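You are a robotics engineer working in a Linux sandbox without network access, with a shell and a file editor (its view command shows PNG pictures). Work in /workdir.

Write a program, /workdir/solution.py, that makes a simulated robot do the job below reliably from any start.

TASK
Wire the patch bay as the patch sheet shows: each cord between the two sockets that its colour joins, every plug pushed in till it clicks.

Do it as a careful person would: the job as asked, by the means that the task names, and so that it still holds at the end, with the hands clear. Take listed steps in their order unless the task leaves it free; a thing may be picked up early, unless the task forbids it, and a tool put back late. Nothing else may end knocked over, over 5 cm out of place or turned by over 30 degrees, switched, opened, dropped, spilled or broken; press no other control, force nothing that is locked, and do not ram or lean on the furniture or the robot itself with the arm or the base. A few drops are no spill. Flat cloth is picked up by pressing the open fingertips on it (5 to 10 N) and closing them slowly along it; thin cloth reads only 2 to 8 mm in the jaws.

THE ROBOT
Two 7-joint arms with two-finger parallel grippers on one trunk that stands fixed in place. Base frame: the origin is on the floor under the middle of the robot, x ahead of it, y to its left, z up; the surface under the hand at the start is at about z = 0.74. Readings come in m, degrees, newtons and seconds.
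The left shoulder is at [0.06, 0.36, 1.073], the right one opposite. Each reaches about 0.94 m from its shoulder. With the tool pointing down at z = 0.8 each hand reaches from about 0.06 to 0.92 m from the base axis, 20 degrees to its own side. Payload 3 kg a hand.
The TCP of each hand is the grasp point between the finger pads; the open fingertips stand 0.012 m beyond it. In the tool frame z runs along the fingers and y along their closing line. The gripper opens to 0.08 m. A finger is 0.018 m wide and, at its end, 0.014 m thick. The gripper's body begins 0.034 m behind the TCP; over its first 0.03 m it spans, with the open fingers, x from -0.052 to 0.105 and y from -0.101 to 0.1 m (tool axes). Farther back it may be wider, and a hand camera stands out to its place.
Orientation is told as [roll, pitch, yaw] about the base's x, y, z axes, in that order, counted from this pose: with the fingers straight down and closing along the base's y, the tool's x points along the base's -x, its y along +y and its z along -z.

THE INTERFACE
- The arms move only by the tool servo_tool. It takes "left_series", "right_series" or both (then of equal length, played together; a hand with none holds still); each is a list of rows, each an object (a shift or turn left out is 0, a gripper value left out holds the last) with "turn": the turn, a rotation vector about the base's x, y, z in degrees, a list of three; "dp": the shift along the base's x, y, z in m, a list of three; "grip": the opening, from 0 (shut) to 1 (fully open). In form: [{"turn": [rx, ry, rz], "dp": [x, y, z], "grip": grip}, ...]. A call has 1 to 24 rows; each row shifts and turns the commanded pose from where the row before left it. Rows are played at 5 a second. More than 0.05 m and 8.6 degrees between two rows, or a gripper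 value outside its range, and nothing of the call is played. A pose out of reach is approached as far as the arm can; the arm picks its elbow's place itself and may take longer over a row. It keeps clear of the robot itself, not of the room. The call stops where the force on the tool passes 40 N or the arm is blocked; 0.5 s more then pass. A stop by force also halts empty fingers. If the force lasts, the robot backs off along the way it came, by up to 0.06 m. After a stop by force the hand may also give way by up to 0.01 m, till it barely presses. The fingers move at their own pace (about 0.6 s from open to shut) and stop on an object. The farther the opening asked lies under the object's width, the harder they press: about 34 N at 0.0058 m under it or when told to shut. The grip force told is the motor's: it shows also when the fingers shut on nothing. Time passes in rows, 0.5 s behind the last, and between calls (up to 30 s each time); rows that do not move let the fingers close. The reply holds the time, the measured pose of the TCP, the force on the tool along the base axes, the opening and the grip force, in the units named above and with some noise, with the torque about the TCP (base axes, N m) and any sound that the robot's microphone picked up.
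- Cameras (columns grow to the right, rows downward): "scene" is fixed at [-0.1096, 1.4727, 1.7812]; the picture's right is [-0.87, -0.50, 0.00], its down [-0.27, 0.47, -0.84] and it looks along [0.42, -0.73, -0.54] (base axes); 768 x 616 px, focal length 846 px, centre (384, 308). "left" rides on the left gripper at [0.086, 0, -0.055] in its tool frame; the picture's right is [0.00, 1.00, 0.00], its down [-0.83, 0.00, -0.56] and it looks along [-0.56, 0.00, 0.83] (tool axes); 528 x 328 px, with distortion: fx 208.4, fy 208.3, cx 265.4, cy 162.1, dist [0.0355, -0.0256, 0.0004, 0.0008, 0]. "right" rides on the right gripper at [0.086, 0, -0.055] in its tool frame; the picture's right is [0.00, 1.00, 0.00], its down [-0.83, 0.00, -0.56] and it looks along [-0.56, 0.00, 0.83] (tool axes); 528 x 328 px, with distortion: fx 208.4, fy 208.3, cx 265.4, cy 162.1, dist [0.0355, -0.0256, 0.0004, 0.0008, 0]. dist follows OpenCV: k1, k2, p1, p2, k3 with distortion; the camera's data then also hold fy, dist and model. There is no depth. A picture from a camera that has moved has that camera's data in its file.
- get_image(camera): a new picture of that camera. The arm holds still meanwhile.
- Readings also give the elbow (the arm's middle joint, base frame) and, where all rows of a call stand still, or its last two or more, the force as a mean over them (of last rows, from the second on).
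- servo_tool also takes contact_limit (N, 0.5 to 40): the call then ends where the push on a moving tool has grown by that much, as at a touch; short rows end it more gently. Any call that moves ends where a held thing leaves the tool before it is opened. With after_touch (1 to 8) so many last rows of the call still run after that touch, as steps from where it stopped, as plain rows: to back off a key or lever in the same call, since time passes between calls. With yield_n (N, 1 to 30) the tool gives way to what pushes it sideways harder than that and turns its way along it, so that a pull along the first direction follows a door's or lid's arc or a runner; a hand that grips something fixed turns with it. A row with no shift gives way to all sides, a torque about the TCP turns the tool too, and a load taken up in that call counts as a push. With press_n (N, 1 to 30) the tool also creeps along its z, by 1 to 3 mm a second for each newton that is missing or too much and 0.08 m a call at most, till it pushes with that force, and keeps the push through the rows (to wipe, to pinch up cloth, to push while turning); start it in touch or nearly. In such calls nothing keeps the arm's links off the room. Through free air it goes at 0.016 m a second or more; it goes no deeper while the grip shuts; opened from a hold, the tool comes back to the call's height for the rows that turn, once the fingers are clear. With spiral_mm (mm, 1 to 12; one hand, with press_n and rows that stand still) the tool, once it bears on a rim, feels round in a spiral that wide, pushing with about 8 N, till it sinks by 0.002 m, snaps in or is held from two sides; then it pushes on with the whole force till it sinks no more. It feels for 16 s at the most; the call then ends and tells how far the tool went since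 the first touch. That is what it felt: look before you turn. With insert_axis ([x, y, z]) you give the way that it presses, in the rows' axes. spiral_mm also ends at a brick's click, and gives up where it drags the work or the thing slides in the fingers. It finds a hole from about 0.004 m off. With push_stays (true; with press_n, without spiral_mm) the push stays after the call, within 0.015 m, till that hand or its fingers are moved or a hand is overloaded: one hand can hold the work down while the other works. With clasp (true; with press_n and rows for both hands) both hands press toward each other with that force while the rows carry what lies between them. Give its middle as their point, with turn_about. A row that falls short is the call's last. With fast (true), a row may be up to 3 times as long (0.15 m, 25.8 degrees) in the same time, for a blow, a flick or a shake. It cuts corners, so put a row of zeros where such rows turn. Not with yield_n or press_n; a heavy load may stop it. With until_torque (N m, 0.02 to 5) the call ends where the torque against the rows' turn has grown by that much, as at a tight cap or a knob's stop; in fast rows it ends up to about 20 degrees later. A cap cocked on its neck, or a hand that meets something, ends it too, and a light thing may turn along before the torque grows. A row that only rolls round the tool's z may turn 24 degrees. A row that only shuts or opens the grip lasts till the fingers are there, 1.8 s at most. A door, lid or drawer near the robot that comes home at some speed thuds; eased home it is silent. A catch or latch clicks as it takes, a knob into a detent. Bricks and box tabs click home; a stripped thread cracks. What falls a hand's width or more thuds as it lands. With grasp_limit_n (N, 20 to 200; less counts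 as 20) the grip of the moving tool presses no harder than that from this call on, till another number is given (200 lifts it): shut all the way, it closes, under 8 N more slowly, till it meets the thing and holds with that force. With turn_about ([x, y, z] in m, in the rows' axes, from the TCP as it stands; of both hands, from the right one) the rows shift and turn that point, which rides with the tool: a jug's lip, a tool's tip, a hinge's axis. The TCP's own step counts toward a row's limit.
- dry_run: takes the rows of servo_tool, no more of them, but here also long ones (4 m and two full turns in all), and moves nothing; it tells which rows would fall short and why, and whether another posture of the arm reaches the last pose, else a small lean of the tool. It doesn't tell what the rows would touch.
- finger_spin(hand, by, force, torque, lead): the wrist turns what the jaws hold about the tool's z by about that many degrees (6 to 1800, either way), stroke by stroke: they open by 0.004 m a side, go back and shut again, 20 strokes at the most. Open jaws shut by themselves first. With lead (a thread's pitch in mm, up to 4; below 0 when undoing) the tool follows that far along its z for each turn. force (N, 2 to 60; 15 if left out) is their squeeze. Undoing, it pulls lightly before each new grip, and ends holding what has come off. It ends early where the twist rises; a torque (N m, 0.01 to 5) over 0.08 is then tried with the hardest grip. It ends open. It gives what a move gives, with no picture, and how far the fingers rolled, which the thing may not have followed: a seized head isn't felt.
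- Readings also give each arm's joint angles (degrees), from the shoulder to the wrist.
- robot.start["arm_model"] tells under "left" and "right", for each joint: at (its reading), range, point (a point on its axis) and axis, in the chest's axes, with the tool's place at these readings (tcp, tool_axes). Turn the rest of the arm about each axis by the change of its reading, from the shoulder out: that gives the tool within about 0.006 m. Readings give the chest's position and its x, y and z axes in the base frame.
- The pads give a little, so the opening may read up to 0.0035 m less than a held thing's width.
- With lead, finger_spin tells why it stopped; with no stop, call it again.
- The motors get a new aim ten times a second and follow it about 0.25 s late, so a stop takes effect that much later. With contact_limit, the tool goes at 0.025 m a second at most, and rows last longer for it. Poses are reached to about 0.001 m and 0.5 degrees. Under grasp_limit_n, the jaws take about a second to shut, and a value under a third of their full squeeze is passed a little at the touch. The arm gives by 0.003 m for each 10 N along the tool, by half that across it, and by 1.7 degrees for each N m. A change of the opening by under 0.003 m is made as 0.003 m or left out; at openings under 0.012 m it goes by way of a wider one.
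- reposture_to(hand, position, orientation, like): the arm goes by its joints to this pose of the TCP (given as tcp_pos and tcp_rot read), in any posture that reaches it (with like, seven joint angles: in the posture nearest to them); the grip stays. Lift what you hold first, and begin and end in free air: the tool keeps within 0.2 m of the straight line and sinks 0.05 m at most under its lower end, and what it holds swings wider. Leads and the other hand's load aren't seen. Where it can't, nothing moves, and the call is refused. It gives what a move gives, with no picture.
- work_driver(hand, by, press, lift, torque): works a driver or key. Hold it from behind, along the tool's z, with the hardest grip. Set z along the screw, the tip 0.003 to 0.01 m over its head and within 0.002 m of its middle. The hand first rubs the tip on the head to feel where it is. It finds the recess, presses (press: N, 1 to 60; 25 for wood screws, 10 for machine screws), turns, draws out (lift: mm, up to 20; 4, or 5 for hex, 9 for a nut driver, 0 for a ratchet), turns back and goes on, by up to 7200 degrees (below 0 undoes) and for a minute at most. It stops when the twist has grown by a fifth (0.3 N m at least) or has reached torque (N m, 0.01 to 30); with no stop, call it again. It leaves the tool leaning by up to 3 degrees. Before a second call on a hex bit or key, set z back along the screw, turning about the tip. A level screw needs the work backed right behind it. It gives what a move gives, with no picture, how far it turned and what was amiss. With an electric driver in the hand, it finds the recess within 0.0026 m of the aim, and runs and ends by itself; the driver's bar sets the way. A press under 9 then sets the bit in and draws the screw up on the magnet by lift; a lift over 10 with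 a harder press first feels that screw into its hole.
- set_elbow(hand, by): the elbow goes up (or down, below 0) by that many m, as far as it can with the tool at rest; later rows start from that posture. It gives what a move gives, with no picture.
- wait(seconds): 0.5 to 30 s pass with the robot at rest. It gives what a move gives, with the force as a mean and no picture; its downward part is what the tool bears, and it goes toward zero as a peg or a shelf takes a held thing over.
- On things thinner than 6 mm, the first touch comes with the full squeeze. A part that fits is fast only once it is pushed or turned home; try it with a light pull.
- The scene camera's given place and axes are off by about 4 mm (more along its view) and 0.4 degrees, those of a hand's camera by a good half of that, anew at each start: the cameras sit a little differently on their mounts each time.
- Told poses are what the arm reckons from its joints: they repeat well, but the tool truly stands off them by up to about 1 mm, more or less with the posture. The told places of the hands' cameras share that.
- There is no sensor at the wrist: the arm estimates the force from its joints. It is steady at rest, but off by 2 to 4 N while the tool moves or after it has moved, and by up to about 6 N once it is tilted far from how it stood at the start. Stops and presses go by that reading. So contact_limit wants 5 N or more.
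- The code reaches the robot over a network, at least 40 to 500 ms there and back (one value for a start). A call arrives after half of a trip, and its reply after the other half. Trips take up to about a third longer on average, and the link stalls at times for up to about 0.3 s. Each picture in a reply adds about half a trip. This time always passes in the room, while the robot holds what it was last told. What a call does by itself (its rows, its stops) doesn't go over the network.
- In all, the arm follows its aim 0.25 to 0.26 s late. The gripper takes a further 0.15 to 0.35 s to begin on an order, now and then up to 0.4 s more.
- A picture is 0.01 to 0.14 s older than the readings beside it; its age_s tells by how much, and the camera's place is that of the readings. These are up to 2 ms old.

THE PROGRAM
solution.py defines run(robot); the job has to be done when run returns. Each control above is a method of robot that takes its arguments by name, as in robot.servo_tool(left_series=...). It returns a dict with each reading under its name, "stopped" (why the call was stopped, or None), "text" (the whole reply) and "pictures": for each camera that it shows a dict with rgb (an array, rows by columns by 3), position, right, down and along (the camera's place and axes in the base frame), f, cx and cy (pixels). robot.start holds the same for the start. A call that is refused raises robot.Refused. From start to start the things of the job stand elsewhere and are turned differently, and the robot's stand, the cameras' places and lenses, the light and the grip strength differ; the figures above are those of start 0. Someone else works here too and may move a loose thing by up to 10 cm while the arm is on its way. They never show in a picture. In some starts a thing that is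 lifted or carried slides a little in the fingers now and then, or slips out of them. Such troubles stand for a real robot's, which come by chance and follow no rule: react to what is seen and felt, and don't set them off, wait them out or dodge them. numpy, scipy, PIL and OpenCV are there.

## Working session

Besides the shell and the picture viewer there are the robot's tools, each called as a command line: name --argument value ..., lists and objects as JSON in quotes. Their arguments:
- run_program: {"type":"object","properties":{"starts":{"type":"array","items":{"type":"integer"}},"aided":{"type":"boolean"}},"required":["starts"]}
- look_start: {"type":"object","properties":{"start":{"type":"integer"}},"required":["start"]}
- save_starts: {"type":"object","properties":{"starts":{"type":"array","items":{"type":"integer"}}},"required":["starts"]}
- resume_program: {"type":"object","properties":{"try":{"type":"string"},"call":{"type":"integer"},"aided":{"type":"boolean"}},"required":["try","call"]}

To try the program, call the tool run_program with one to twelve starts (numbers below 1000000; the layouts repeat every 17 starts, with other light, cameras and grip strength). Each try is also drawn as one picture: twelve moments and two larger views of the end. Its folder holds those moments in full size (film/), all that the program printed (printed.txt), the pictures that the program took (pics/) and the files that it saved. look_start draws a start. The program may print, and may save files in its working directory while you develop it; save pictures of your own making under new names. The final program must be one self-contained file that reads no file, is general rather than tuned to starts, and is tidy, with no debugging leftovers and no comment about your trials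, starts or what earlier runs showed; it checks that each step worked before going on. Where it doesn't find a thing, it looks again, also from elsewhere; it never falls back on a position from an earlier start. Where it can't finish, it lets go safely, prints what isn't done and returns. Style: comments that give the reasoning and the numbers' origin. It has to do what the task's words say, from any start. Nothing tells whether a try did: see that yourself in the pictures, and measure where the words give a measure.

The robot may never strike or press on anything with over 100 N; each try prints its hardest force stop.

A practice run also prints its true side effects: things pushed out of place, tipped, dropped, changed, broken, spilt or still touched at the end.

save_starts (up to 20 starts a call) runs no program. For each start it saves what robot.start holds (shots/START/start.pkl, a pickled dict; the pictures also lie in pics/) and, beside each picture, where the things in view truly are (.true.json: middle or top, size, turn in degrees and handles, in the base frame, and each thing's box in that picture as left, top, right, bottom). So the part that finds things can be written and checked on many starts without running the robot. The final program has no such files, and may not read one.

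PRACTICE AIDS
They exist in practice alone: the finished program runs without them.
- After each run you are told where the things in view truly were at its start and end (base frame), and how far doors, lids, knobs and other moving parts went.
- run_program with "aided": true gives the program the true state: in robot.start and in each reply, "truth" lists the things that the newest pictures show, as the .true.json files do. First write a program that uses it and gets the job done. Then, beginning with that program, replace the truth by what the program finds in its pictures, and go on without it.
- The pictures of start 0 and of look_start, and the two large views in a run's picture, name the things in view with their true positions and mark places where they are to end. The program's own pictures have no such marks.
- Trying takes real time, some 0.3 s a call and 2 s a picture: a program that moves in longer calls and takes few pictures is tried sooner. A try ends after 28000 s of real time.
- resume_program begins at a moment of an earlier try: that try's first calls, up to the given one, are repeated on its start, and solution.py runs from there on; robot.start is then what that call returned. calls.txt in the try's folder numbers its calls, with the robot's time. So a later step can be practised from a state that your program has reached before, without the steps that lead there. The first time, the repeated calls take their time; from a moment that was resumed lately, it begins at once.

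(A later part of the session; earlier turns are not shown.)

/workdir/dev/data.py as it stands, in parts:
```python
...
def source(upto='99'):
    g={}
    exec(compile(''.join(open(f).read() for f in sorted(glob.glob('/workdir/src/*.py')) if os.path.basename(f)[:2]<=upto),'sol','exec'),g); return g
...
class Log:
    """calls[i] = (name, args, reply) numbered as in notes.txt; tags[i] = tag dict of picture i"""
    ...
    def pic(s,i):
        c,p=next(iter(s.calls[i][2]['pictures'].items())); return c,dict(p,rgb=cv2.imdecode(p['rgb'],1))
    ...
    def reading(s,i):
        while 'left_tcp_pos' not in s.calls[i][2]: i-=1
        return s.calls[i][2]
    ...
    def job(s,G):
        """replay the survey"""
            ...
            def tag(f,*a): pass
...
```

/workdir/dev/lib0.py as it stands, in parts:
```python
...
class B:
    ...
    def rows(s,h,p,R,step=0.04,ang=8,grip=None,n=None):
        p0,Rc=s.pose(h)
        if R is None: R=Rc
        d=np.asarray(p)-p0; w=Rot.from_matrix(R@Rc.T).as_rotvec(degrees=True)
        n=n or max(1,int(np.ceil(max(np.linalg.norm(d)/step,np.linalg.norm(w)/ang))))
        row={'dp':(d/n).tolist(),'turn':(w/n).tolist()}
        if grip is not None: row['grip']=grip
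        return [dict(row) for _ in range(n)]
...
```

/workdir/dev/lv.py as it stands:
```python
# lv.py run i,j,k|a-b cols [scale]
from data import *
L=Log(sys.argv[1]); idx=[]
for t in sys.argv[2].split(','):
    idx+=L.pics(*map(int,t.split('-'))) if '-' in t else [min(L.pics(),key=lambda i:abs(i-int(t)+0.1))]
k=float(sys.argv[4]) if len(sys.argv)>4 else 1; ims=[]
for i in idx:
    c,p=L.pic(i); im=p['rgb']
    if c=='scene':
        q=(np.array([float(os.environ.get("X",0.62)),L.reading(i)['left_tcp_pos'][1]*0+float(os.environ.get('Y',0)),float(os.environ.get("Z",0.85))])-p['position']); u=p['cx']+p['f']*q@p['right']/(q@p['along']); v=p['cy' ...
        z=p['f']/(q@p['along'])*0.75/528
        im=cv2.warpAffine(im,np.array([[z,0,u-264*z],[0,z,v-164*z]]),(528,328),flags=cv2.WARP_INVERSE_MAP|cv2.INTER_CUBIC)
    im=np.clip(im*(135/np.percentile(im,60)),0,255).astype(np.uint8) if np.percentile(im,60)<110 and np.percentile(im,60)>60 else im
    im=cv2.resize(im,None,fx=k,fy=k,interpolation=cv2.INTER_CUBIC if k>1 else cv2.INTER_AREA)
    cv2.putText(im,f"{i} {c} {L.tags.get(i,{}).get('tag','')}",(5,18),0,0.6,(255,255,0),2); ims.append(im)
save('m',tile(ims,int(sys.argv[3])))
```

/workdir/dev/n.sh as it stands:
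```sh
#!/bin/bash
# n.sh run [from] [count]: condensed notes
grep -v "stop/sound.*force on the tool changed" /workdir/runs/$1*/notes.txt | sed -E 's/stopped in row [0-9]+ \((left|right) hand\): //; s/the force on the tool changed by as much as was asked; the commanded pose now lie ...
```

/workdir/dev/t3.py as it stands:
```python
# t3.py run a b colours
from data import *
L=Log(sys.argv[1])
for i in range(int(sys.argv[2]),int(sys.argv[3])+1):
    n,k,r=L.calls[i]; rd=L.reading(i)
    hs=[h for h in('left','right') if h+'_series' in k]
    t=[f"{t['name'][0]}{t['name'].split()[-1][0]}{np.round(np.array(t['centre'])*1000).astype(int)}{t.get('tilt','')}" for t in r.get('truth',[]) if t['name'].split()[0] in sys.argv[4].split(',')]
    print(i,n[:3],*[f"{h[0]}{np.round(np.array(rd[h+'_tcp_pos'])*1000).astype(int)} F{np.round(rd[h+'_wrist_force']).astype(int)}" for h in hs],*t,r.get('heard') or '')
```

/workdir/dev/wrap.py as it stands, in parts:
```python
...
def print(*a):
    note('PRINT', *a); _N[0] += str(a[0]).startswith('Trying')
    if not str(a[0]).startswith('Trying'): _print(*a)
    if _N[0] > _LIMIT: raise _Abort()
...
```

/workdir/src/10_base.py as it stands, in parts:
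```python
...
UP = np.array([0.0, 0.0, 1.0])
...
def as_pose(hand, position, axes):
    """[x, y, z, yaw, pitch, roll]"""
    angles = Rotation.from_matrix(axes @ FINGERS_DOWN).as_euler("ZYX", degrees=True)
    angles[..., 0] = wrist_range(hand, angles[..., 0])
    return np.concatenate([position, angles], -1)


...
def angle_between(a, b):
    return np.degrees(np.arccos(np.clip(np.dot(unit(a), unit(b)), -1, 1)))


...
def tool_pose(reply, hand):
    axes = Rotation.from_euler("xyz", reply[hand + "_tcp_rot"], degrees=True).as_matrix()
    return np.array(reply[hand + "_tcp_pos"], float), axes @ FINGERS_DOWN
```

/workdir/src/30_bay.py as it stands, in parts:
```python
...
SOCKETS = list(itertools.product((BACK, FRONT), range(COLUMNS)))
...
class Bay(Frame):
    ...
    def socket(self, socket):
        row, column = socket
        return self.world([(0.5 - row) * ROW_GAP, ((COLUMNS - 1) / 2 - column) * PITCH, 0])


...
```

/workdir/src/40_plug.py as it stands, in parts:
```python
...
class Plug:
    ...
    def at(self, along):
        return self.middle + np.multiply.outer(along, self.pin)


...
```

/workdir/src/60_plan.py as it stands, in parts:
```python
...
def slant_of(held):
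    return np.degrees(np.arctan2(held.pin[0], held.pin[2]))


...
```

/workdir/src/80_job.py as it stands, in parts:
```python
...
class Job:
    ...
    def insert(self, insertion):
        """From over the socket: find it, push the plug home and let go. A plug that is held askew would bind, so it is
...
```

View /workdir/v/m2.png

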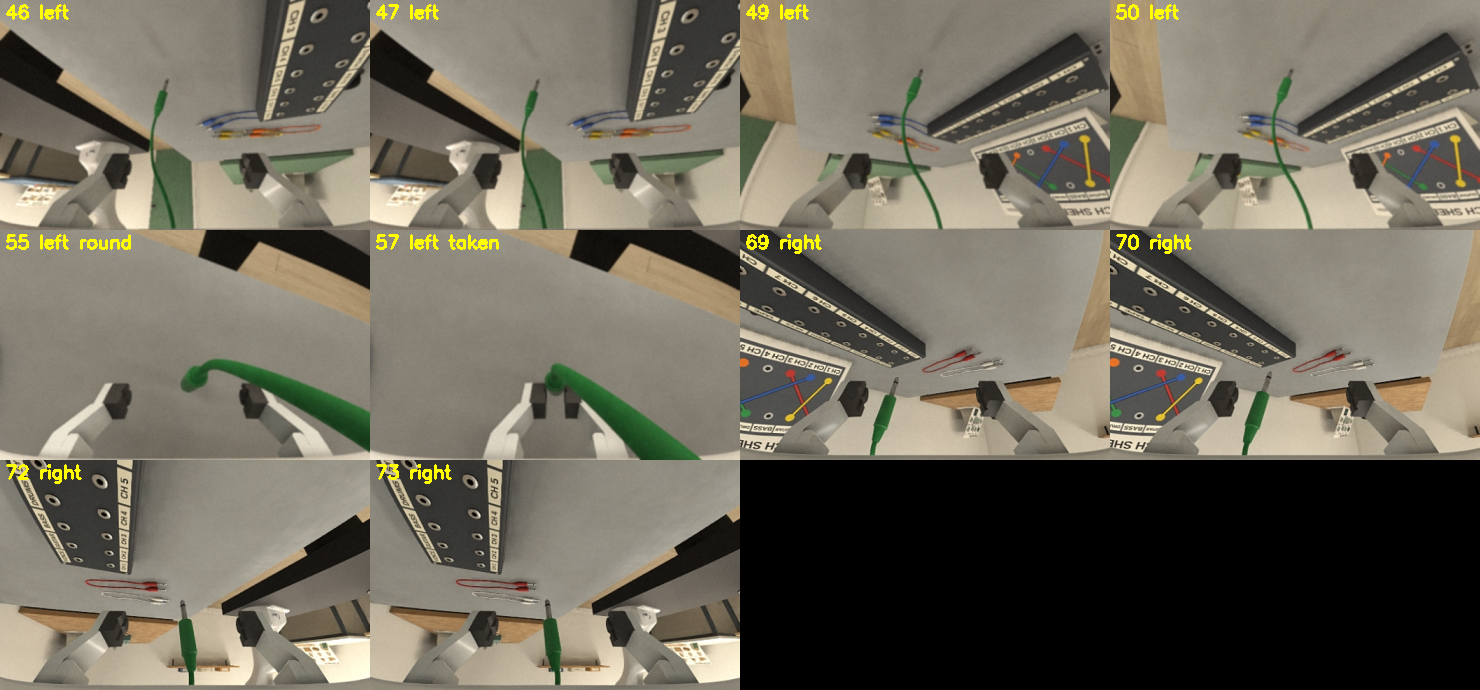

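```bash
cd /workdir && cat > dev/a2.py <<'E'
from data import *
import re
# all hanging grasps: plan, truth at 'round' and 'taken', width
for run in sys.argv[1:]:
    N=open(glob.glob(f'runs/{run}*')[0]+'/notes.txt').read().split('\n'); colour='?'
    for j,l in enumerate(N):
        w=l.split()
        if len(w)>3 and w[2]=='pick': colour=w[3]
        if len(w)>3 and w[2]=='take':
            nxt=N[j+1:j+7]; k=next((i for i,x in enumerate(nxt) if ' grip ' in x),None)
            if k is None: print(run[-2:],w[0],colour,'no grip'); continue
            f=lambda tag,xs:next((np.round(np.array(re.search(r'\[(.*)\]',x)[1].split(),float)).astype(int).tolist()+x.split()[-2:] for x in xs if 'true '+tag in x),None)
            ang=np.round(np.array(re.search(r'\[(.*)\]',l)[1].split(),float)).astype(int)
            width=float(nxt[k].split()[-1])
            print(run[-2:],w[0],colour[:3],w[3][0],*ang,'|',w[-3],'%.0f'%(float(w[-2])*1e3),'|',*(f('round',nxt[:k]) or '-'),'|',*(f('taken',nxt[k:k+2]) or '-'),'| %.1f'%(width*1e3),'MISS' if not .0115<width<.0155 else '')
E
python dev/a2.py 017_start{17..28} > /tmp/a2.txt; wc -l /tmp/a2.txt; grep -c MISS /tmp/a2.txt; grep MISS /tmp/a2.txt; grep -v MISS /tmp/a2.txt | awk -F'|' '{print $2 "|" $3 "|" $4}' | tr -s ' ' | paste - - - | column -t -s$'\t'
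```

```text
92 /tmp/a2.txt
7
17 #48 gre l 24 40 11 | -66 15 | - | - | 0.0 MISS
23 #112 blu r -20 41 -6 | -66 16 | - | - | 0.0 MISS
23 #174 blu r -24 42 -9 | -66 20 | - | - | 0.0 MISS
25 #167 blu r -26 36 -13 | -66 8 | - | - | 0.0 MISS
25 #191 blu r -16 36 -2 | -66 10 | - | - | 0.0 MISS
25 #215 blu r -21 39 -3 | -66 22 | - | - | 0.0 MISS
25 #240 blu r -54 28 -9 | -58 21 | - | - | 0.0 MISSbash: column: command not found
```

```bash
cd /workdir && grep -v MISS /tmp/a2.txt | sed 's/ | /|/g; s/#//' | paste - - | cut -c1-170; bash dev/n.sh 017_start23 140 22 "close|straighten|hanging"
```

```text
17 72 gre l 82 72 -23|-66 22|1 -1 -1 25 24|-1 0 0 11 10|13.3 	17 134 blu l -167 70 -18|-74 15|1 -1 0 13 14|-1 0 -1 7 7|12.9 
17 232 blu r -92 46 -21|-58 19|1 2 0 17 17|1 1 0 17 17|13.3 	17 293 whi r -79 66 -4|-66 18|1 2 1 3 2|1 0 1 2 2|12.9 
17 353 yel l 92 60 2|-58 17|-|-|13.3 	17 413 red r 159 73 -6|-74 29|2 -2 1 3 2|-1 1 1 2 2|12.9 
17 471 ora l -143 73 7|-74 32|-1 -1 1 3 2|-2 0 0 2 2|13.3 	18 49 gre r 158 73 -8|-74 30|1 1 -1 3 3|-2 0 -1 1 2|13.7 
18 109 blu l -202 67 -39|-58 22|1 0 1 37 33|-1 0 1 19 20|13.7 	18 129 blu r -73 28 -16|-66 16|1 -1 0 40 39|1 0 -2 39 39|13.3 
18 235 blu r 129 52 -25|-58 22|1 1 -1 15 15|-5 0 -1 15 15|13.3 	18 295 whi r -72 70 3|-66 19|-1 -1 -1 4 4|-4 0 -1 4 4|13.3 
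18 354 yel l 80 66 6|-66 15|-|-|13.3 	18 415 red r 176 76 -5|-74 19|1 0 -1 3 2|-1 0 -1 3 2|13.3 
18 473 ora l -162 73 3|-74 31|2 1 0 2 1|-1 -1 1 1 2|13.3 	19 51 gre r 152 78 -13|-74 27|0 -1 1 5 5|-2 0 2 5 5|13.0 
19 110 blu r -82 66 -7|-66 15|1 1 0 3 3|1 0 0 3 3|13.0 	19 176 blu l -153 64 13|-74 19|0 0 0 14 11|-2 0 0 12 11|13.0 
19 234 whi r -78 67 -4|-66 15|1 0 -1 4 2|-2 0 -1 1 2|13.2 	19 293 yel l 99 65 10|-66 17|-|-|13.2 
20 50 gre l 24 43 10|-58 22|0 -17 10 16 14|-1 1 9 18 16|12.8 	21 49 gre l 54 73 -22|-66 23|2 0 1 10 10|-1 0 0 11 10|13.4 
21 108 blu r -90 74 -1|-66 20|1 -1 0 12 11|-1 0 1 11 8|13.3 	21 175 blu l -168 38 15|-58 18|1 0 0 19 19|3 0 -1 22 22|13.4 
21 237 whi r -78 67 -3|-66 14|0 0 0 3 2|-1 0 0 1 2|13.4 	21 257 whi r -65 70 11|-66 22|1 -1 0 5 5|-2 0 1 6 5|13.4 
21 354 whi l -157 43 9|-58 21|2 2 0 15 14|-2 0 -1 16 16|13.5 	21 413 yel l 83 66 9|-66 15|-|-|13.3 
21 474 red r 161 76 -4|-74 19|1 0 -1 3 3|-1 0 -1 3 3|13.3 	21 493 red l 93 53 22|-58 21|1 -1 0 12 13|-1 0 0 14 13|13.3 
21 551 ora l -161 74 4|-74 31|1 0 0 2 1|-1 0 0 1 1|13.3 	21 576 ora r -95 52 -24|-58 22|1 0 0 14 15|-1 0 0 15 15|13.4 
21 645 ora r -93 56 -21|-58 20|1 -1 0 11 12|0 0 -1 12 12|13.3 	22 51 gre r 157 76 -8|-74 21|1 0 -1 3 3|-1 0 0 4 3|13.0 
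22 123 blu r -97 65 -8|-66 16|0 -1 -1 3 3|-4 0 4 3 3|12.8 	22 183 whi r -88 48 -17|-58 20|0 -2 0 15 14|-3 0 0 14 14|13.0 
22 248 yel l 92 59 2|-58 16|-|-|13.0 	22 326 red r 165 77 0|-74 23|1 1 -1 4 3|-2 0 -1 4 3|12.8 
22 400 ora l -161 74 4|-74 31|0 1 0 2 1|0 0 0 1 1|12.8 	23 50 gre l 86 64 13|-66 19|0 0 -2 5 6|-4 0 1 5 6|13.3 
23 135 blu r -73 68 18|-66 18|2 1 1 23 23|2 1 1 8 7|13.3 	23 198 blu r -71 72 20|-66 23|3 1 1 23 23|1 0 1 10 9|13.3 
23 260 blu l -191 29 5|-66 21|0 -2 -1 38 37|2 -1 -10 42 37|13.7 	23 318 blu l -160 41 5|-58 19|1 0 0 18 18|-1 0 -2 18 18|13.3 
23 380 blu l -153 69 13|-74 18|0 -1 0 8 7|-3 0 0 7 7|13.0 	23 437 whi r -74 69 1|-66 19|1 2 0 3 3|-1 0 0 3 3|13.3 
23 497 yel l 81 66 6|-66 14|-|-|13.0 	23 562 red r 143 71 -7|-74 28|3 -2 1 4 3|0 0 0 3 3|13.3 
23 627 ora l -161 73 4|-74 31|0 0 0 3 1|-1 -1 0 1 1|13.3 	23 686 ora l -152 70 14|-66 26|0 -1 0 7 7|-2 0 0 6 7|13.3 
23 705 ora l -151 69 15|-66 24|2 0 0 8 7|-1 0 0 7 7|13.3 	24 118 gre r 160 72 -5|-74 29|1 0 0 3 2|0 0 0 2 2|13.2 
24 141 gre l 89 55 16|-58 21|1 0 0 10 9|0 0 1 10 9|13.0 	24 244 blu l -159 76 6|-74 28|2 1 0 2 2|2 1 0 3 3|13.2 
25 65 gre l 80 67 6|-66 16|0 -1 0 2 2|-1 0 0 3 3|13.2 	25 102 gre r 138 53 -14|-58 21|0 1 0 10 9|-4 -1 0 9 9|13.2 
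25 281 blu r -52 46 61|-66 9|0 0 0 54 54|0 0 -4 37 38|13.2 	25 353 whi r -95 67 -6|-66 14|0 1 -1 3 2|-3 0 0 3 2|13.2 
25 415 yel l 82 65 7|-66 16|-|-|13.2 	25 477 red r 154 53 -13|-58 17|0 1 0 4 4|-3 0 0 9 9|13.2 
26 51 gre l 59 61 -1|-58 16|1 0 0 3 3|-3 0 1 3 3|13.4 	26 105 blu l -162 72 5|-58 23|1 0 0 15 15|-1 1 0 13 14|13.3 
26 142 blu r -86 48 -14|-58 20|1 0 0 13 13|-1 0 0 13 13|13.3 	26 202 whi r -91 69 -1|-66 18|1 1 0 3 3|-4 0 0 3 3|13.3 
26 335 whi l -172 71 -7|-58 19|0 0 0 13 14|-2 0 0 13 14|13.3 	27 49 gre l 44 70 -17|-66 18|2 0 1 15 15|-1 0 1 9 8|13.3 
27 113 blu l -165 72 0|-74 30|1 1 0 2 2|-1 0 0 2 2|13.3 	27 136 blue no grip
27 155 blu r -84 52 -11|-58 21|1 -1 0 8 9|-2 0 0 8 8|13.3 	27 209 blu l -158 31 9|-58 19|0 1 1 29 28|-2 0 0 29 28|13.3 
27 278 whi r -72 70 3|-66 17|0 -1 0 4 4|-3 -1 0 4 4|13.3 	27 303 whi l -137 46 16|-58 22|1 1 0 15 16|-6 0 -4 19 16|13.3 
27 361 whi l -152 48 16|-58 19|0 2 0 13 14|-2 1 -2 15 14|13.3 	27 400 whi r -93 50 -22|-58 20|0 -2 -1 16 15|-2 -1 -1 15 15|13.3 
27 471 yel l 81 66 6|-66 15|-|-|13.3 	27 534 red r 142 72 -8|-74 30|1 1 -1 3 3|-1 0 -1 2 3|13.3 
28 51 gre r 141 72 -9|-74 29|1 1 -1 3 4|0 0 0 3 4|12.9 	28 118 blu l -158 67 -10|-58 21|1 0 0 9 10|-1 0 0 11 10|13.3 
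28 182 whi r -90 58 -18|-58 18|0 0 0 3 2|-3 -1 -1 11 10|13.4 	28 242 yel l 93 57 4|-58 18|-|-|13.0 
28 318 yel r 160 44 -7|-58 21|-|-|13.2 	28 372 yel l 96 42 27|-58 18|-|-|13.2 
28 457 red r 158 76 -7|-74 18|2 1 -1 3 2|0 0 0 2 2|13.2 	28 519 red r 143 74 -23|-74 19|1 0 -2 5 6|0 0 -1 6 6|13.2 
28 579 ora l -160 73 5|-74 31|1 0 0 2 2|-1 -1 -1 2 2|13.0 	
#140 t268   true round [2.4 1.0 1.2] 23 23
#141 t270 grip .013
#142 t270   true taken [1.8 .700 .900] 8 7
#146 t281 plan blue (0, 4) right -60 -66 True 2.17
#147 t281   true hover [2.0 -.200 -.400] 5 0
#152 t285 peck 0 .030 (3.9, 2.4, .5)
#153 t298 press 9 SANK [.006 -.002 -.005 -1.2 0 -1.0] None
#156 t302 peck .007 .025 (4.2, 2.1, 1.6)
#157 t319 press 9 None [.004 .005 -.009 .700 0 -.400] None
#160 t324 grip .015
#161 t324   true taken [-13.9 1.0 .700] 11 2
#161 t324 PRINT Trying again: the right hand missed the blue plug.
#165 t338   stop/sound None thud
#174 t356 take right [-24.1 41.6 -8.9] -66 .019 5.35
#179 t365 grip 0
#180 t365 PRINT Trying again: the right hand missed the blue plug.
#198 t407 take right [-70.9 71.7 19.5] -66 .023 4.95
#204 t422   true round [2.8 1.3 1.2] 23 23
#205 t423 grip .013
#206 t423   true taken [1.2 .100 1.2] 10 9
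#210 t434 plan blue (0, 4) right -60 -66 True 2.17
#211 t434   true hover [.400 .200 1.0] 2 0
```

```bash
cd /workdir && python dev/lv.py 017_start25 164,167,172,173,188,191,196,197,220,245 4 0.7 && python dev/t3.py 017_start25 167 173 blue | cut -c1-200
```

```text
167 get bc[ 419  -31 1014] bp[416 -38 819]32 bp[ 385   32 1160]80 
168 ser r[ 440 -219  871] F[-2 -2  0] bc[ 419  -31 1014] bp[416 -38 819]32 bp[ 384   32 1160]80 
169 rep bc[ 419  -31 1014] bp[416 -38 819]32 bp[ 385   32 1160]80 
170 ser r[478 -38 873] F[-3 -1  0] bc[ 438   -1 1011] bp[457  24 817]37 bp[ 385   32 1160]80 
171 ser r[414 -25 836] F[-2 -1  1] bc[ 393   16 1011] bp[385  35 816]29 bp[ 385   32 1160]81 
172 get bc[ 394   15 1011] bp[392  27 818]34 bp[ 385   32 1160]81 
173 ser r[414 -25 836] F[-2 -1  1] bc[ 393   16 1012] bp[388  32 817]31 bp[ 385   32 1160]81 
```

View /workdir/v/m.png

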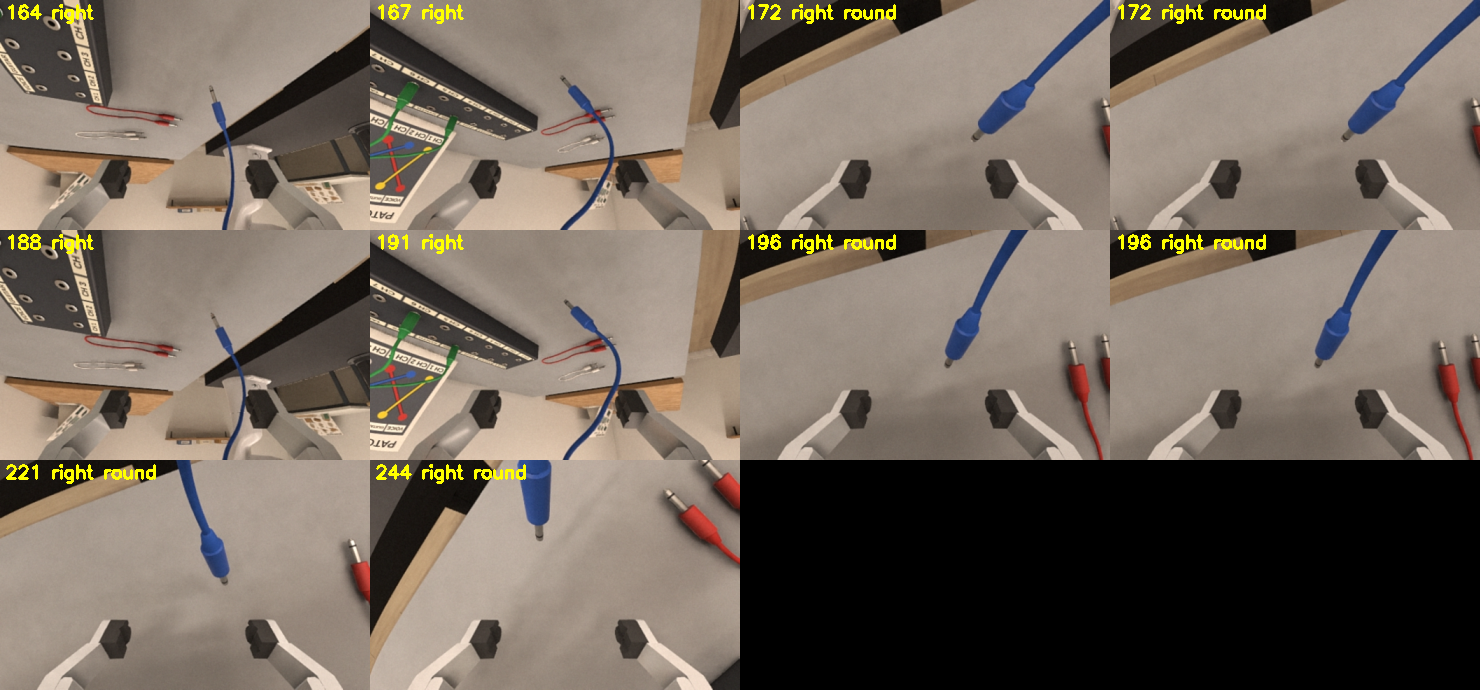

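```bash
cd /workdir && cat > dev/a3.py <<'E'
from data import *
import re
# all insertions
ok=0; rows=[]
for run in sys.argv[1:]:
    N=open(glob.glob(f'runs/{run}*')[0]+'/notes.txt').read().split('\n')
    for j,l in enumerate(N):
        w=l.split()
        if len(w)>3 and w[2]=='plan':
            s=f"{run[-2:]} {w[0]} {w[3][:3]} {w[6][0]}{'bf'[int(w[4][1])]} {float(w[8]):.0f}{'r' if w[9]=='True' else ''}"; ev=[]
            for x in N[j+1:]:
                v=x.split()
                if len(v)<3 or v[2] in('plan','pick','hanging','examine','real'): break
                num=lambda:np.array(re.search(r'\[(.*?)\]',x)[1].split(),float)
                if v[2]=='true': ev.append(('H' if v[3]=='hover' else 'T')+'%d,%d,%d/%s'%(*np.round(num()),v[-2]))
                elif v[2]=='peck': ev.append('k%.0f'%(float(v[4])*1e3))
                elif v[2]=='press': ev.append('P%s:%.0f'%(v[3],num()[2]*1e3)+('!' if 'snap' in x else '')+('(slid)' if 'slid' in x else '(drag)' if 'drag' in x else '(left)' if 'left the' in x else ''))
                elif v[2]=='grip' and not .0115<float(v[3])<.0145: ev.append('g%.1f'%(float(v[3])*1e3))
                elif v[2]=='PRINT': ev.append('FAIL '+' '.join(v[5:])[:30]); break
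                elif v[2]=='stop/sound' and 'changed' not in x and 'left the tool' not in x: ev.append('<'+v[-1]+'>')
            e=' '.join(ev)
            if re.fullmatch(r'(H\S+ )?k\d+ P26:\S+!( FAIL.*wired.*)?',e): ok+=1; rows.append(e)
            else: print(s,e)
print('plain',ok,' '.join(sorted(re.search(r'k(\d+)',e)[1] for e in rows)))
E
python dev/a3.py 017_start{17..28}
```

```text
17 #84 gre lb -66r H-1,0,0/2 k11 T-1,0,-1/0 P26:-13!
17 #99 gre rf -74 H-3,1,-1/1 k26 P9:-11 T-8,0,1/2 P26:-20!
17 #254 blu lf -74 H0,-1,1/1 k12 P26:-2 T-4,0,1/1 P30:-11!
17 #306 whi rb -66r H1,1,1/1 k12 T-1,0,1/1 P26:-12!
18 #61 gre lb -66r H-1,0,-1/2 k11 T-1,-1,-1/1 P26:-13!
18 #142 blu rb -66r H1,0,-1/1 k12 T0,0,4/1 P26:-2 T-2,0,0/0 P30:-11! <None> <pop> <thud>
18 #245 gre lb -46 H-1,0,1/1 k11 P26:-3 T-5,0,-3/1 P30:-11!
18 #307 whi rb -66r H-4,0,-1/1 k11 T-4,0,-1/0 P26:-16!
18 #498 ora lf -74 H-1,0,1/0 k11 P26:-3 T-6,-1,0/1 P30:-11!
19 #62 gre lb -66r H-1,0,-1/1 k12 T-1,0,0/1 P26:-13!
19 #122 blu rb -66r H1,0,0/1 k12 T-1,0,-1/1 P26:-12!
19 #137 blu lf -74 H-2,0,0/1 k27 P9:-4 k23 P9:-2 k22 P9:-6 g0.0 T12,-2,-16/80 FAIL the left hand missed the blue 
19 #244 whi rb -66r H-2,0,0/1 k12 T-4,0,2/2 P26:-14!
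19 #304 yel lb -66r k25 P9:-18 P26:-11!
21 #60 gre lb -66r H0,0,2/2 k12 T-1,0,-1/1 P26:-12!
21 #119 blu rb -66r H-1,0,0/2 k11 T0,0,1/1 P26:-3 T0,0,-1/1 P30:-1 P30:-10!
21 #140 blu lf -74 H-2,-1,-2/6 k27 P9:-8 k19 P9:-26 g7.9 FAIL the left hand missed the blue 
21 #186 blu rb -46 H0,0,0/0 k12 P26:-2 T0,-1,0/1 P30:-6 P30:-5!
21 #268 whi rb -66r H-2,0,0/1 k11 T0,0,0/1 P26:-3 T-1,1,-1/1 P30:-5 P30:-6!
21 #289 whi lf -74 H0,0,-2/4 k29 P9:-7 k22 P9:-10 g0.0 FAIL the left hand missed the white
21 #588 ora rb -58 H-1,0,-2/3 k28 P9:-5 k22 P9:-9 g0.0 FAIL the right hand missed the oran
21 #657 ora rb -58 H-1,0,-2/4 k28 P9:-5 k23 P9:-6 g0.0 FAIL the right hand missed the oran
22 #63 gre lb -66r H-1,-1,0/1 k12 T0,0,1/0 P26:-13!
22 #81 gre rf -74 H-2,0,-1/0 k25 P9:-16 T-1,0,-2/1 P26:-0 T-2,0,-1/1 P30:-11!
22 #135 blu rb -66r H-4,0,4/1 k24 P9:-19 T-5,0,1/1 P26:-11!
22 #194 whi rb -58 H-2,0,1/1 k23 P9:-15 T-2,-1,0/1 P26:-11!
22 #210 whi lf -66 H3,0,-1/2 k14 P26:-2 T2,1,-2/0 P30:-10!
22 #261 yel lb -58r k24 P9:-9 P26:-20!
22 #348 red rf -74 H-2,0,-1/1 k25 P9:-17 T-2,0,-1/0 P26:-11!
22 #412 ora rb -66 H0,0,0/0 k27 P9:-17 T0,0,0/1 P26:-2 T0,0,0/1 P30:-10!
22 #434 ora lf -74 H-1,1,0/0 k26 P9:-17 T-1,1,0/0 P26:-11!
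23 #62 gre lb -66r H-4,0,0/2 k11 T-3,0,1/2 P26:-15!
23 #146 blu rb -66r H2,0,0/5 k30 P9:-5 k25 P9:-9 g15.5 T-14,1,1/11 FAIL the right hand missed the blue
23 #210 blu rb -66r H0,0,1/2 k12 T-2,1,-1/1 P26:-12!
23 #226 blu lf -74 H-2,0,-2/2 k27 P9:-6 k21 P9:-8 g0.0 T14,-4,-15/90 FAIL the left hand missed the blue 
23 #283 blu lf -66 H1,0,-11/6 k27 P9:-4 k23 P9:-28 g0.0 FAIL the left hand missed the blue 
23 #341 blu lf -58 H0,0,-2/1 k28 P9:-5 k23 P9:-4 k19 P9:-15 g0.0 FAIL the left hand missed the blue 
23 #449 whi rb -66r H-1,0,0/1 k11 T-2,0,1/1 P26:-14!
23 #509 yel lb -66r k11 P26:-3 P30:-11!
23 #575 red lb -66 H0,0,-2/5 k29 P9:-11 T-7,1,0/2 P26:-20!
23 #651 ora lf -74 H-2,0,0/0 k11 P26:-4 T-1,0,0/1 P30:-1 P30:-6 FAIL the orange plug did not click.
23 #716 ora rb -46 H1,0,2/0 k12 P26:-2 T-3,0,2/1 P30:-11!
24 #152 gre lb -58 H0,-1,1/1 k26 P9:-15 T-1,0,0/1 P26:-4 T-1,-1,0/1 P30:-8!
25 #113 gre lb -66r H-1,0,1/1 k11 T-3,0,1/1 P26:-7 T0,0,0/1 P30:-6!
25 #292 blu rb -66r H0,0,-4/3 k18 P9:-6 T-1,0,-2/3 P26:-0 T0,0,-2/1 P30:-12!
25 #313 blu lf -66 H-2,0,0/1 k15 P26:-7 T-6,0,4/2 P30:-11!
25 #364 whi rb -66r H-2,0,-1/1 k11 T-3,0,0/1 P26:-14!
25 #490 red lb -66 H-2,0,0/2 k25 P9:-6 k24 P9:-0 k27 P9:-19 T-1,0,1/0 P26:-11!
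25 #515 red rf -58 H-4,0,-1/0 k30 P9:-8 k25 P9:-4 k25 P9:-9 <None> g14.7 T-7,-1,4/1 P26:-24! FAIL the red plug slipped out of th
26 #166 blu lf -58 H0,0,0/3 k28 P9:-11 T-7,0,0/2 P26:-21!
26 #212 whi rb -66r H-2,-1,2/1 k12 T-3,1,-1/1 P26:-14!
26 #229 whi lf -74 H1,0,-2/5 k30 P9:-5 k25 P9:-6 g0.0 T12,-13,-8/79 FAIL the left hand missed the white
27 #60 gre lb -66r H0,0,3/6 k29 P9:-3 k26 P9:-8 T-8,0,2/2 P26:-21!
27 #179 blu lf -74 H-1,0,-3/9 k23 P9:-7 g0.0 FAIL the left hand missed the blue 
27 #222 blu rb -46 H4,0,1/4 k20 P9:-6 T1,0,0/1 P26:-2 T0,0,0/1 P30:-10!
27 #314 whi rb -66r H-2,0,1/2 k12 T-2,0,1/2 P26:-14!
27 #329 whi lf -58 H-6,0,-4/4 k23 P9:-5 g0.0 T10,-12,-7/81 FAIL the left hand missed the white
27 #374 whi rb -46 H5,0,-8/15 k30 P9:-9 k19 P9:-33 g0.0 T8,0,-17/80 FAIL the right hand missed the whit
27 #413 whi rb -58 H0,0,1/2 k28 P9:-18 T0,-1,0/1 P26:-2 T-1,-1,0/1 P30:-11!
27 #435 whi lf -58 H-2,0,-3/1 k26 P9:-18 T-3,0,0/1 P26:-11!
27 #547 red lb -66 H-1,0,-1/2 k28 P9:-18 T-1,0,2/1 P26:-13!
27 #565 red rf -74 H-1,1,-1/0 k12 P26:-10 g15.1 T4,0,-1/1 P30:14 FAIL the red plug slipped out of th
28 #65 gre lb -58r H0,1,-1/1 k11 T0,0,1/0 P26:-12!
28 #80 gre rf -74 H0,0,-1/0 k12 P26:-2 T-1,0,0/0 P30:-10!
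28 #131 blu rb -58r H0,0,0/0 k17 T-4,-1,-1/2 P26:-17!
28 #269 yel rf -74 k29 P9:-5 k24 P9:-1 k26 P9:-6 k21 P9:-2 k21 P9:-5 g0.0 FAIL the right hand missed the yell
28 #385 yel lb -58r k28 P9:-11 P26:-20!
28 #404 yel rf -58 H1,-1,-4/4 k30 P9:-13 P26:-6 P30:-10!
28 #483 red rf -74 H0,0,-1/1 k11 P26:-2 T-1,0,0/1 P30:-1 P30:-2 FAIL the red plug did not click.
28 #531 red lb -46 H1,0,-1/1 k12 P26:-2 T2,1,0/1 P30:-10!
plain 64 10 10 10 10 10 10 11 11 11 11 11 11 11 11 11 11 11 11 11 11 11 11 11 11 11 11 11 11 11 11 11 11 11 12 12 12 12 12 12 12 12 12 12 12 12 12 12 12 12 12 12 12 12 12 12 12 12 13 13 13 13 13 13 14
```

```bash
cd /workdir && cat > dev/a4.py <<'E'
from data import *
import re
G=source(); globals().update({k:v for k,v in G.items() if not k.startswith('__')})
# in-hand error history of a plug up to its hover: run:index ...
cache={}
for arg in sys.argv[1:]:
    run,i=arg.split(':'); i=int(i); L=cache.setdefault(run,None) or Log('017_start'+run); cache={run:L}
    j=min(k for k,t in L.tags.items() if k>=i and t['tag']=='hover'); tag=L.tags[j]; hand=L.pic(j)[0]
    a=max(k for k,t in L.tags.items() if k<j and t['tag']=='taken' and L.pic(k)[0]==hand)
    held=Plug(tag['colour'],tag['middle'],tag['pin']); A=np.c_[held.pin,[0,1,0],np.cross([0,1,0],held.pin)]; out=[]; last=None
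    for k in range(a,j+1):
        n,args,r=L.calls[k]; tcp,T=tool_pose(L.reading(k),hand); mine=tcp+T@held.at(.008)
        ts=[t for t in r.get('truth',[]) if t['name']==held.colour+' cord plug' and np.linalg.norm(mine-t['centre'])<.025]
        if ts:
            e=(ts[0]['centre']-mine)@T@A*1e3; d=ts[0].get('tilt',0)-angle_between(T@held.pin,-UP)
            if last is None or np.abs(e-last).max()>.6 or k==j: out.append('#%d z%.2f p%.0f (%.1f %.1f %.1f|%+.0f)'%(k,tcp[2],as_pose(hand,tcp,T)[4],*e,d)); last=e
    print(arg,hand[0],held.colour,round(slant_of(held)),*out)
E
python dev/a4.py 19:137 21:140 21:289 21:588 21:657 22:412 23:146 23:226 23:341 23:575 26:229 26:166 27:60 27:179 27:329 28:404 25:515
```

```text
19:137 l blue -74 #100 z0.75 p-16 (-1.9 0.6 -1.0|+0) #101 z0.82 p-16 (-1.8 -0.2 -0.9|-0) #102 z1.20 p-6 (-0.8 0.2 -0.4|+0) #104 z1.17 p-6 (-1.6 -0.4 -1.2|-0) #105 z1.17 p-6 (-1.3 0.1 -0.1|-0) #106 z1.17 p-6 (-0.7 -0.8 -0.2|-0) #107 z1.17 p-6 (-1.3 0.1 -0.1|-0) #119 z1.07 p20 (-0.9 -0.2 -1.1|+1) #120 z1.07 p20 (-1.6 0.4 -0.4|+1) #122 z0.96 p20 (-1.3 -0.1 -1.2|+0) #125 z0.96 p20 (-1.5 0.5 -1.1|+0) #127 z0.96 p20 (-1.5 -0.5 -1.1|+0) #129 z0.96 p20 (-1.3 0.4 -1.2|+0) #136 z0.85 p74 (-1.6 0.5 -0.5|+1) #137 z0.85 p74 (-1.6 -0.3 -0.3|+1) #138 z0.85 p74 (-1.6 -0.3 -0.3|+1)
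21:140 l blue -74 #97 z0.76 p-16 (-2.1 -0.3 0.1|+0) #99 z1.20 p-6 (-1.5 -0.4 -0.9|+5) #102 z1.17 p-6 (-1.9 -0.3 -1.9|+5) #105 z1.17 p-6 (-1.8 -0.2 -0.9|+5) #106 z1.17 p-6 (-2.1 -0.3 -2.0|+5) #116 z1.07 p20 (-1.5 -0.1 -1.4|+5) #138 z0.96 p20 (-1.8 -0.8 -1.4|+6) #141 z0.85 p74 (-1.6 -0.7 -1.6|+6)
21:289 l white -74 #226 z0.75 p-16 (0.1 0.1 -0.0|+0) #228 z1.20 p-6 (-0.7 -0.1 -0.7|-0) #229 z1.20 p-6 (0.1 -0.4 -0.5|-0) #249 z1.20 p-6 (-0.1 -0.3 -1.1|+1) #252 z1.17 p-6 (-0.1 -0.5 -1.8|+3) #253 z1.17 p-6 (0.5 -1.4 -1.9|+3) #254 z1.17 p-6 (-0.1 -0.5 -1.8|+3) #257 z1.17 p-6 (-0.7 0.1 -1.3|+3) #258 z1.17 p-6 (0.0 -0.5 -1.6|+3) #282 z0.96 p20 (0.4 -0.7 -2.3|+3) #290 z0.85 p74 (0.3 -0.1 -2.0|+4)
21:588 r orange -58 #584 z0.81 p53 (-1.3 -0.4 -0.3|+0) #586 z1.07 p20 (-0.5 -0.2 -0.1|+0) #587 z0.85 p58 (-0.8 0.2 -0.8|-0) #588 z0.85 p58 (-0.6 -0.4 -1.5|+3) #589 z0.85 p58 (-0.6 -0.4 -1.5|+3)
21:657 r orange -58 #652 z0.81 p56 (-0.3 -0.0 -1.3|+0) #653 z1.07 p19 (-0.8 -0.2 -0.4|-1) #654 z1.07 p19 (-0.6 0.5 -0.9|-1) #655 z1.07 p20 (-1.3 -0.2 -1.1|-1) #657 z0.85 p58 (-0.9 0.2 -1.8|+4) #658 z0.85 p58 (-0.9 0.2 -1.8|+4)
22:412 r orange -66 #374 z0.75 p-24 (0.1 0.4 0.0|-0) #377 z1.20 p-14 (0.8 0.6 -0.3|-0) #378 z1.11 p-14 (0.4 -0.3 -0.1|+0) #380 z1.17 p-14 (1.0 0.4 0.1|+0) #384 z1.17 p-14 (0.1 -0.0 -0.1|+0) #390 z1.11 p-14 (0.4 0.5 0.5|+0) #391 z1.13 p-14 (0.4 -0.1 0.2|+0) #393 z1.17 p-14 (-0.2 0.1 0.1|+0) #408 z1.07 p20 (0.5 -0.5 0.1|-0) #410 z1.07 p20 (-0.2 0.1 -0.2|-0) #412 z0.85 p66 (0.1 0.1 0.5|-0) #413 z0.85 p66 (0.1 0.1 0.5|-0)
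23:146 r blue -66 #142 z0.82 p68 (1.8 0.7 0.9|+1) #143 z1.07 p20 (1.6 -0.4 0.1|-0) #145 z0.85 p66 (1.1 0.2 -0.8|+5) #146 z0.85 p66 (2.0 -0.2 -0.4|+5) #147 z0.85 p66 (2.0 -0.2 -0.4|+5)
23:226 l blue -74 #102 z0.76 p-16 (-2.1 -0.5 -1.2|+0) #106 z1.17 p-6 (-1.6 -0.1 -0.5|+1) #124 z1.20 p-6 (-1.9 -0.2 -1.2|+1) #131 z1.17 p-6 (-2.4 -1.1 -1.5|+1) #132 z1.17 p-6 (-2.4 -0.1 -1.5|+1) #138 z1.17 p-6 (-1.3 -0.1 -1.8|+1) #139 z1.17 p-6 (-2.1 -0.2 -1.6|+1) #143 z1.07 p20 (-2.2 -0.4 -1.0|+1) #144 z1.07 p20 (-1.4 -0.2 -1.4|+1) #157 z0.96 p20 (-2.1 -0.0 -1.9|+2) #160 z0.96 p20 (-1.3 0.1 -1.5|+2) #161 z0.96 p20 (-2.1 0.1 -0.9|+2) #162 z0.96 p20 (-2.0 -0.0 -2.1|+2) #164 z1.07 p20 (-1.6 -0.1 -1.5|+2) #167 z1.11 p-6 (-1.6 -0.8 -1.0|+2) #176 z1.17 p-6 (-1.6 -0.2 -1.4|+2) #185 z1.17 p-6 (-1.5 -0.8 -1.4|+2) #187 z1.20 p-6 (-1.5 0.2 -1.7|+2) #190 z1.15 p-6 (-2.3 -0.0 -1.8|+2) #192 z1.17 p-6 (-1.5 0.1 -1.4|+2) #197 z1.17 p-7 (-2.3 -0.1 -1.5|+1) #198 z1.17 p-7 (-1.3 0.0 -1.7|+1) #199 z1.17 p-7 (-2.1 0.0 -1.6|+1) #201 z1.17 p-7 (-1.3 0.0 -2.1|+1) #207 z1.07 p20 (-2.1 0.2 -2.0|+2) #210 z0.96 p20 (-1.5 0.2 -1.6|+2) #211 z0.96 p20 (-1.5 -0.8 -1.6|+2) #212 z0.96 p20 (-1.5 0.2 -1.6|+2) #227 z0.85 p74 (-1.6 -0.4 -2.1|+2)
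23:341 l blue -58 #325 z0.82 p41 (-1.0 -0.1 -2.2|+0) #331 z0.96 p20 (-0.2 -0.2 -2.0|-0) #332 z0.96 p20 (-1.0 -0.2 -2.7|-0) #341 z0.85 p58 (-0.4 0.4 -1.9|+1) #342 z0.85 p58 (-0.4 0.4 -1.9|+1)
23:575 l red -66 #550 z0.75 p-24 (0.4 -0.4 -1.2|+0) #551 z0.82 p-24 (-0.1 -0.9 -0.5|-0) #552 z1.20 p-14 (0.3 0.7 -0.8|+2) #553 z1.20 p-14 (-0.0 0.0 -1.7|+2) #555 z1.17 p-14 (0.7 0.2 -1.6|+2) #558 z1.17 p-14 (1.4 0.5 -1.3|+2) #560 z1.17 p-14 (0.1 -0.3 -1.0|+2) #562 z1.17 p-14 (1.0 0.2 -1.1|+2) #565 z1.17 p-14 (0.1 0.1 -1.3|+2) #568 z1.17 p-14 (0.8 0.3 -1.3|+2) #570 z1.07 p20 (0.2 -0.5 -0.8|+2) #571 z1.07 p20 (0.3 -0.4 -1.5|+2) #573 z1.07 p20 (0.5 0.3 -2.1|+5) #576 z0.85 p66 (0.5 0.2 -1.9|+5)
26:229 l white -74 #192 z0.75 p-16 (1.2 0.2 -1.0|+0) #193 z0.82 p-16 (0.5 0.5 -0.8|+4) #195 z1.11 p-6 (1.3 -0.1 -1.0|+4) #196 z1.17 p-6 (0.6 0.3 -1.7|+4) #197 z1.17 p-6 (1.0 0.2 -1.1|+4) #210 z1.07 p20 (1.2 0.1 -1.7|+4) #212 z0.96 p20 (0.6 0.2 -1.1|+4) #213 z0.96 p20 (1.2 0.2 -0.3|+4) #214 z0.96 p20 (2.0 0.2 -0.9|+4) #215 z0.96 p20 (1.8 0.9 -0.9|+4) #226 z0.96 p20 (1.1 0.9 -0.5|+4) #228 z0.85 p74 (1.5 0.8 -1.5|+5) #230 z0.85 p74 (1.0 0.5 -1.5|+5)
26:166 l blue -58 #113 z0.80 p72 (-0.9 1.1 0.4|-1) #114 z0.93 p20 (-1.3 0.1 0.1|+0) #115 z0.93 p20 (-0.6 0.1 0.7|+0) #117 z0.93 p20 (-1.4 1.0 0.2|+0) #118 z0.93 p20 (-0.7 0.2 0.6|+0) #119 z0.93 p20 (-0.7 0.9 0.8|+0) #120 z1.20 p-22 (-1.5 0.6 -0.1|-0) #122 z1.17 p-22 (-1.2 -0.1 0.2|-0) #123 z1.17 p-22 (-0.9 1.0 0.8|-0) #124 z1.17 p-22 (-0.8 -1.2 -0.2|-0) #125 z1.17 p-22 (-1.4 -0.4 -0.1|-0) #129 z1.17 p-22 (-1.5 0.6 0.2|-0) #130 z1.17 p-22 (-0.9 0.9 -0.1|-0) #131 z1.20 p-22 (-0.8 0.2 -0.0|-0) #134 z1.15 p-22 (-1.3 0.6 0.8|+0) #135 z1.17 p-22 (-1.2 0.0 0.0|+0) #140 z1.17 p-22 (-1.3 0.7 0.3|+0) #144 z1.17 p-22 (-1.3 -0.2 0.3|+0) #145 z1.17 p-22 (-1.1 0.6 0.5|+0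) #146 z1.17 p-22 (-0.9 -0.3 0.4|+0) #150 z1.07 p20 (-1.1 0.3 -0.8|+3) #152 z1.01 p20 (-0.3 0.2 -0.1|+3) #153 z0.96 p20 (-0.6 0.9 0.4|+3) #165 z0.85 p58 (-0.3 0.8 -0.4|+3) #167 z0.85 p58 (-0.4 0.2 -0.4|+3)
27:60 l green -66 #56 z0.81 p70 (-1.0 0.5 0.7|+1) #57 z1.07 p20 (-0.1 -0.0 2.5|-6) #60 z0.85 p66 (-1.2 0.2 3.0|+6) #61 z0.85 p66 (-0.2 0.2 3.0|+6)
27:179 l blue -74 #119 z0.80 p72 (-1.2 0.4 -0.2|+0) #121 z0.93 p20 (-1.2 0.6 -0.8|+1) #125 z0.93 p20 (-2.0 0.4 -0.2|+1) #127 z1.20 p-6 (-1.9 0.2 -2.2|+7) #132 z1.17 p-6 (-1.4 -0.5 -3.1|+7) #134 z1.17 p-6 (-1.8 0.4 -2.5|+7) #165 z1.07 p20 (-1.7 -0.2 -2.2|+7) #167 z1.01 p20 (-1.6 -0.0 -3.0|+7) #180 z0.85 p74 (-1.3 0.4 -2.6|+9)
27:329 l white -58 #309 z0.82 p46 (-6.3 0.4 -4.4|+3) #311 z1.07 p20 (-6.1 0.5 -3.7|+4) #317 z0.96 p20 (-6.3 -0.4 -3.4|+4) #327 z0.96 p20 (-6.2 0.4 -3.2|+4) #330 z0.85 p58 (-6.2 0.5 -3.8|+4)
28:404 r yellow -58 #405 z0.85 p58 (0.7 -0.7 -3.6|+4)
25:515 r red -58 #485 z0.81 p53 (-3.0 -0.0 -0.4|+0) #486 z1.07 p20 (-3.2 0.2 -1.4|-0) #487 z1.07 p20 (-3.6 -0.2 -0.5|-0) #488 z1.07 p20 (-2.6 0.4 -0.7|-1) #489 z1.00 p17 (-3.0 -0.5 -0.4|-1) #490 z0.97 p22 (-3.4 0.5 -0.3|-1) #495 z0.96 p20 (-3.2 0.1 -1.2|-1) #497 z0.96 p21 (-3.4 0.5 -0.2|-0) #498 z0.96 p21 (-2.8 0.6 -0.8|-0) #500 z0.96 p21 (-3.4 0.6 -0.2|-0) #502 z0.96 p21 (-2.9 0.5 -0.9|-0) #513 z0.96 p21 (-3.4 0.5 -0.2|-0) #514 z0.85 p58 (-2.9 -0.2 -0.2|+1) #515 z0.85 p58 (-3.7 0.6 0.1|+0) #516 z0.85 p58 (-3.7 0.5 -0.9|+0)
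```

```bash
cd /workdir && cat > dev/a5.py <<'E'
from data import *
G=source(); globals().update({k:v for k,v in G.items() if not k.startswith('__')})
G['note']=lambda*a:0
# bay fit error against the seated plugs' truth
out={}
for s in sys.argv[1:]:
    L=Log('017_start'+s); j=L.job(G); seen={}
    for n,k,r in L.calls[1:]:
        for t in r.get('truth',[]):
            if t['name'].endswith('cord plug') and abs(t['centre'][2]-.796)<.0006 and t.get('tilt',0)<1:
                for sk in SOCKETS:
                    e=(np.array(t['centre'])-j.bay.socket(sk))[:2]
                    if np.linalg.norm(e)<.005: seen.setdefault(sk,[]).append(e)
    print(s,'z %.4f'%j.bay.origin[2],*['%s%d(%.1f %.1f)'%('bf'[k[0]],k[1]+1,*np.median(v,0)*1e3) for k,v in sorted(seen.items())])
    out[s]=(j.bay.origin,j.bay.yaw,j.sheet.origin,j.sheet.yaw,j.rig.mounts)
    pickle.dump(out[s],open(f'dev/fit017_{s}.pkl','wb'))
E
export OMP_NUM_THREADS=1; python dev/a5.py 17 18 19 20 21 22 & python dev/a5.py 23 24 25 26 27 28; wait; python - <<'E'
import sys; sys.path.insert(0,'/workdir/dev')
from data import *
L=Log('017_start22'); print([t for t in L.calls[412][2]['truth'] if 'orange' in t['name'] or 'cord' not in t['name']][:6])
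E
```

```text
23 z 0.7880 b1(0.7 0.4) b4(0.8 0.4) b5(0.8 0.4) b6(0.9 0.4) b8(0.9 0.4) f8(0.9 0.3)
24 z 0.7875 b4(-0.3 -0.3)
25 z 0.7874 b1(0.2 -1.4) b2(0.2 -1.4) b4(0.3 -1.4) b6(0.3 -1.4) f2(0.2 -1.4) f3(0.3 -1.4) f6(0.3 -1.4)
26 z 0.7879 b4(0.3 -0.3) b5(0.3 -0.3) b6(0.3 -0.3) f2(0.3 -0.3) f6(0.3 -0.3)
27 z 0.7874 b1(-0.4 -1.2) b4(-0.4 -1.2) b5(-0.4 -1.2) b6(-0.3 -1.2) f1(-0.4 -1.2) f2(-0.4 -1.2) f6(-0.3 -1.2)
28 z 0.7880 b1(-0.3 -0.3) b2(-0.3 -0.3) b4(-0.2 -0.3) b5(-0.2 -0.3) b6(-0.1 0.7) b8(-0.1 -0.3) f1(-0.3 -0.3) f3(-0.3 0.7) f6(-0.1 0.7)
17 z 0.7876 b4(0.5 -0.1) b5(0.5 -0.1) b6(0.5 0.9) b8(0.5 -0.1) f2(0.6 -0.1) f8(0.5 0.9)
18 z 0.7878 b1(0.2 -0.1) b4(0.3 -0.1) b5(0.3 -0.1) b6(0.3 -0.1) f2(0.2 -0.1) f6(0.3 -0.1) f8(0.4 -0.1)
19 z 0.7877 b4(0.9 -0.3) b5(1.0 -0.3) b6(1.0 -0.3) f6(1.0 0.7)
20 z 0.7881
21 z 0.7880 b1(-0.1 -0.6) b4(0.0 -0.6) b5(0.1 -0.6) b6(0.2 -0.6) f2(-0.1 -0.7) f3(-0.0 0.3) f6(0.2 -0.7) f8(0.3 -0.7)
22 z 0.7880 b1(-0.8 -0.4) b2(-0.8 -1.4) b4(-0.8 -1.4) b5(-0.8 -1.4) b6(-0.8 -1.4) b8(-0.8 -1.4) f2(-0.8 -1.4) f3(-0.8 -1.4) f5(-0.8 -1.4) f6(-0.8 -1.4)
[{'name': 'orange patch cord', 'centre': [0.645, -0.057, 0.944], 'corners': [[0.698, -0.017, 0.943], [0.664, 0.004, 0.951], [0.515, -0.048, 0.966], [0.688, -0.15, 0.873]], 'top_z': 0.98}, {'name': 'orange cord plug', 'centre': [0.688, -0.15, 0.834], 'size': [0.014, 0.014, 0.073], 'yaw': 123.0, 'tilt': 0, 'foot_top_z': [0.797, 0.871]}, {'name': 'orange cord plug', 'centre': [0.488, -0.048, 0.946], 'size': [0.014, 0.014, 0.073], 'yaw': -59.0, 'tilt': 54, 'foot_top_z': [0.916, 0.976]}]
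```

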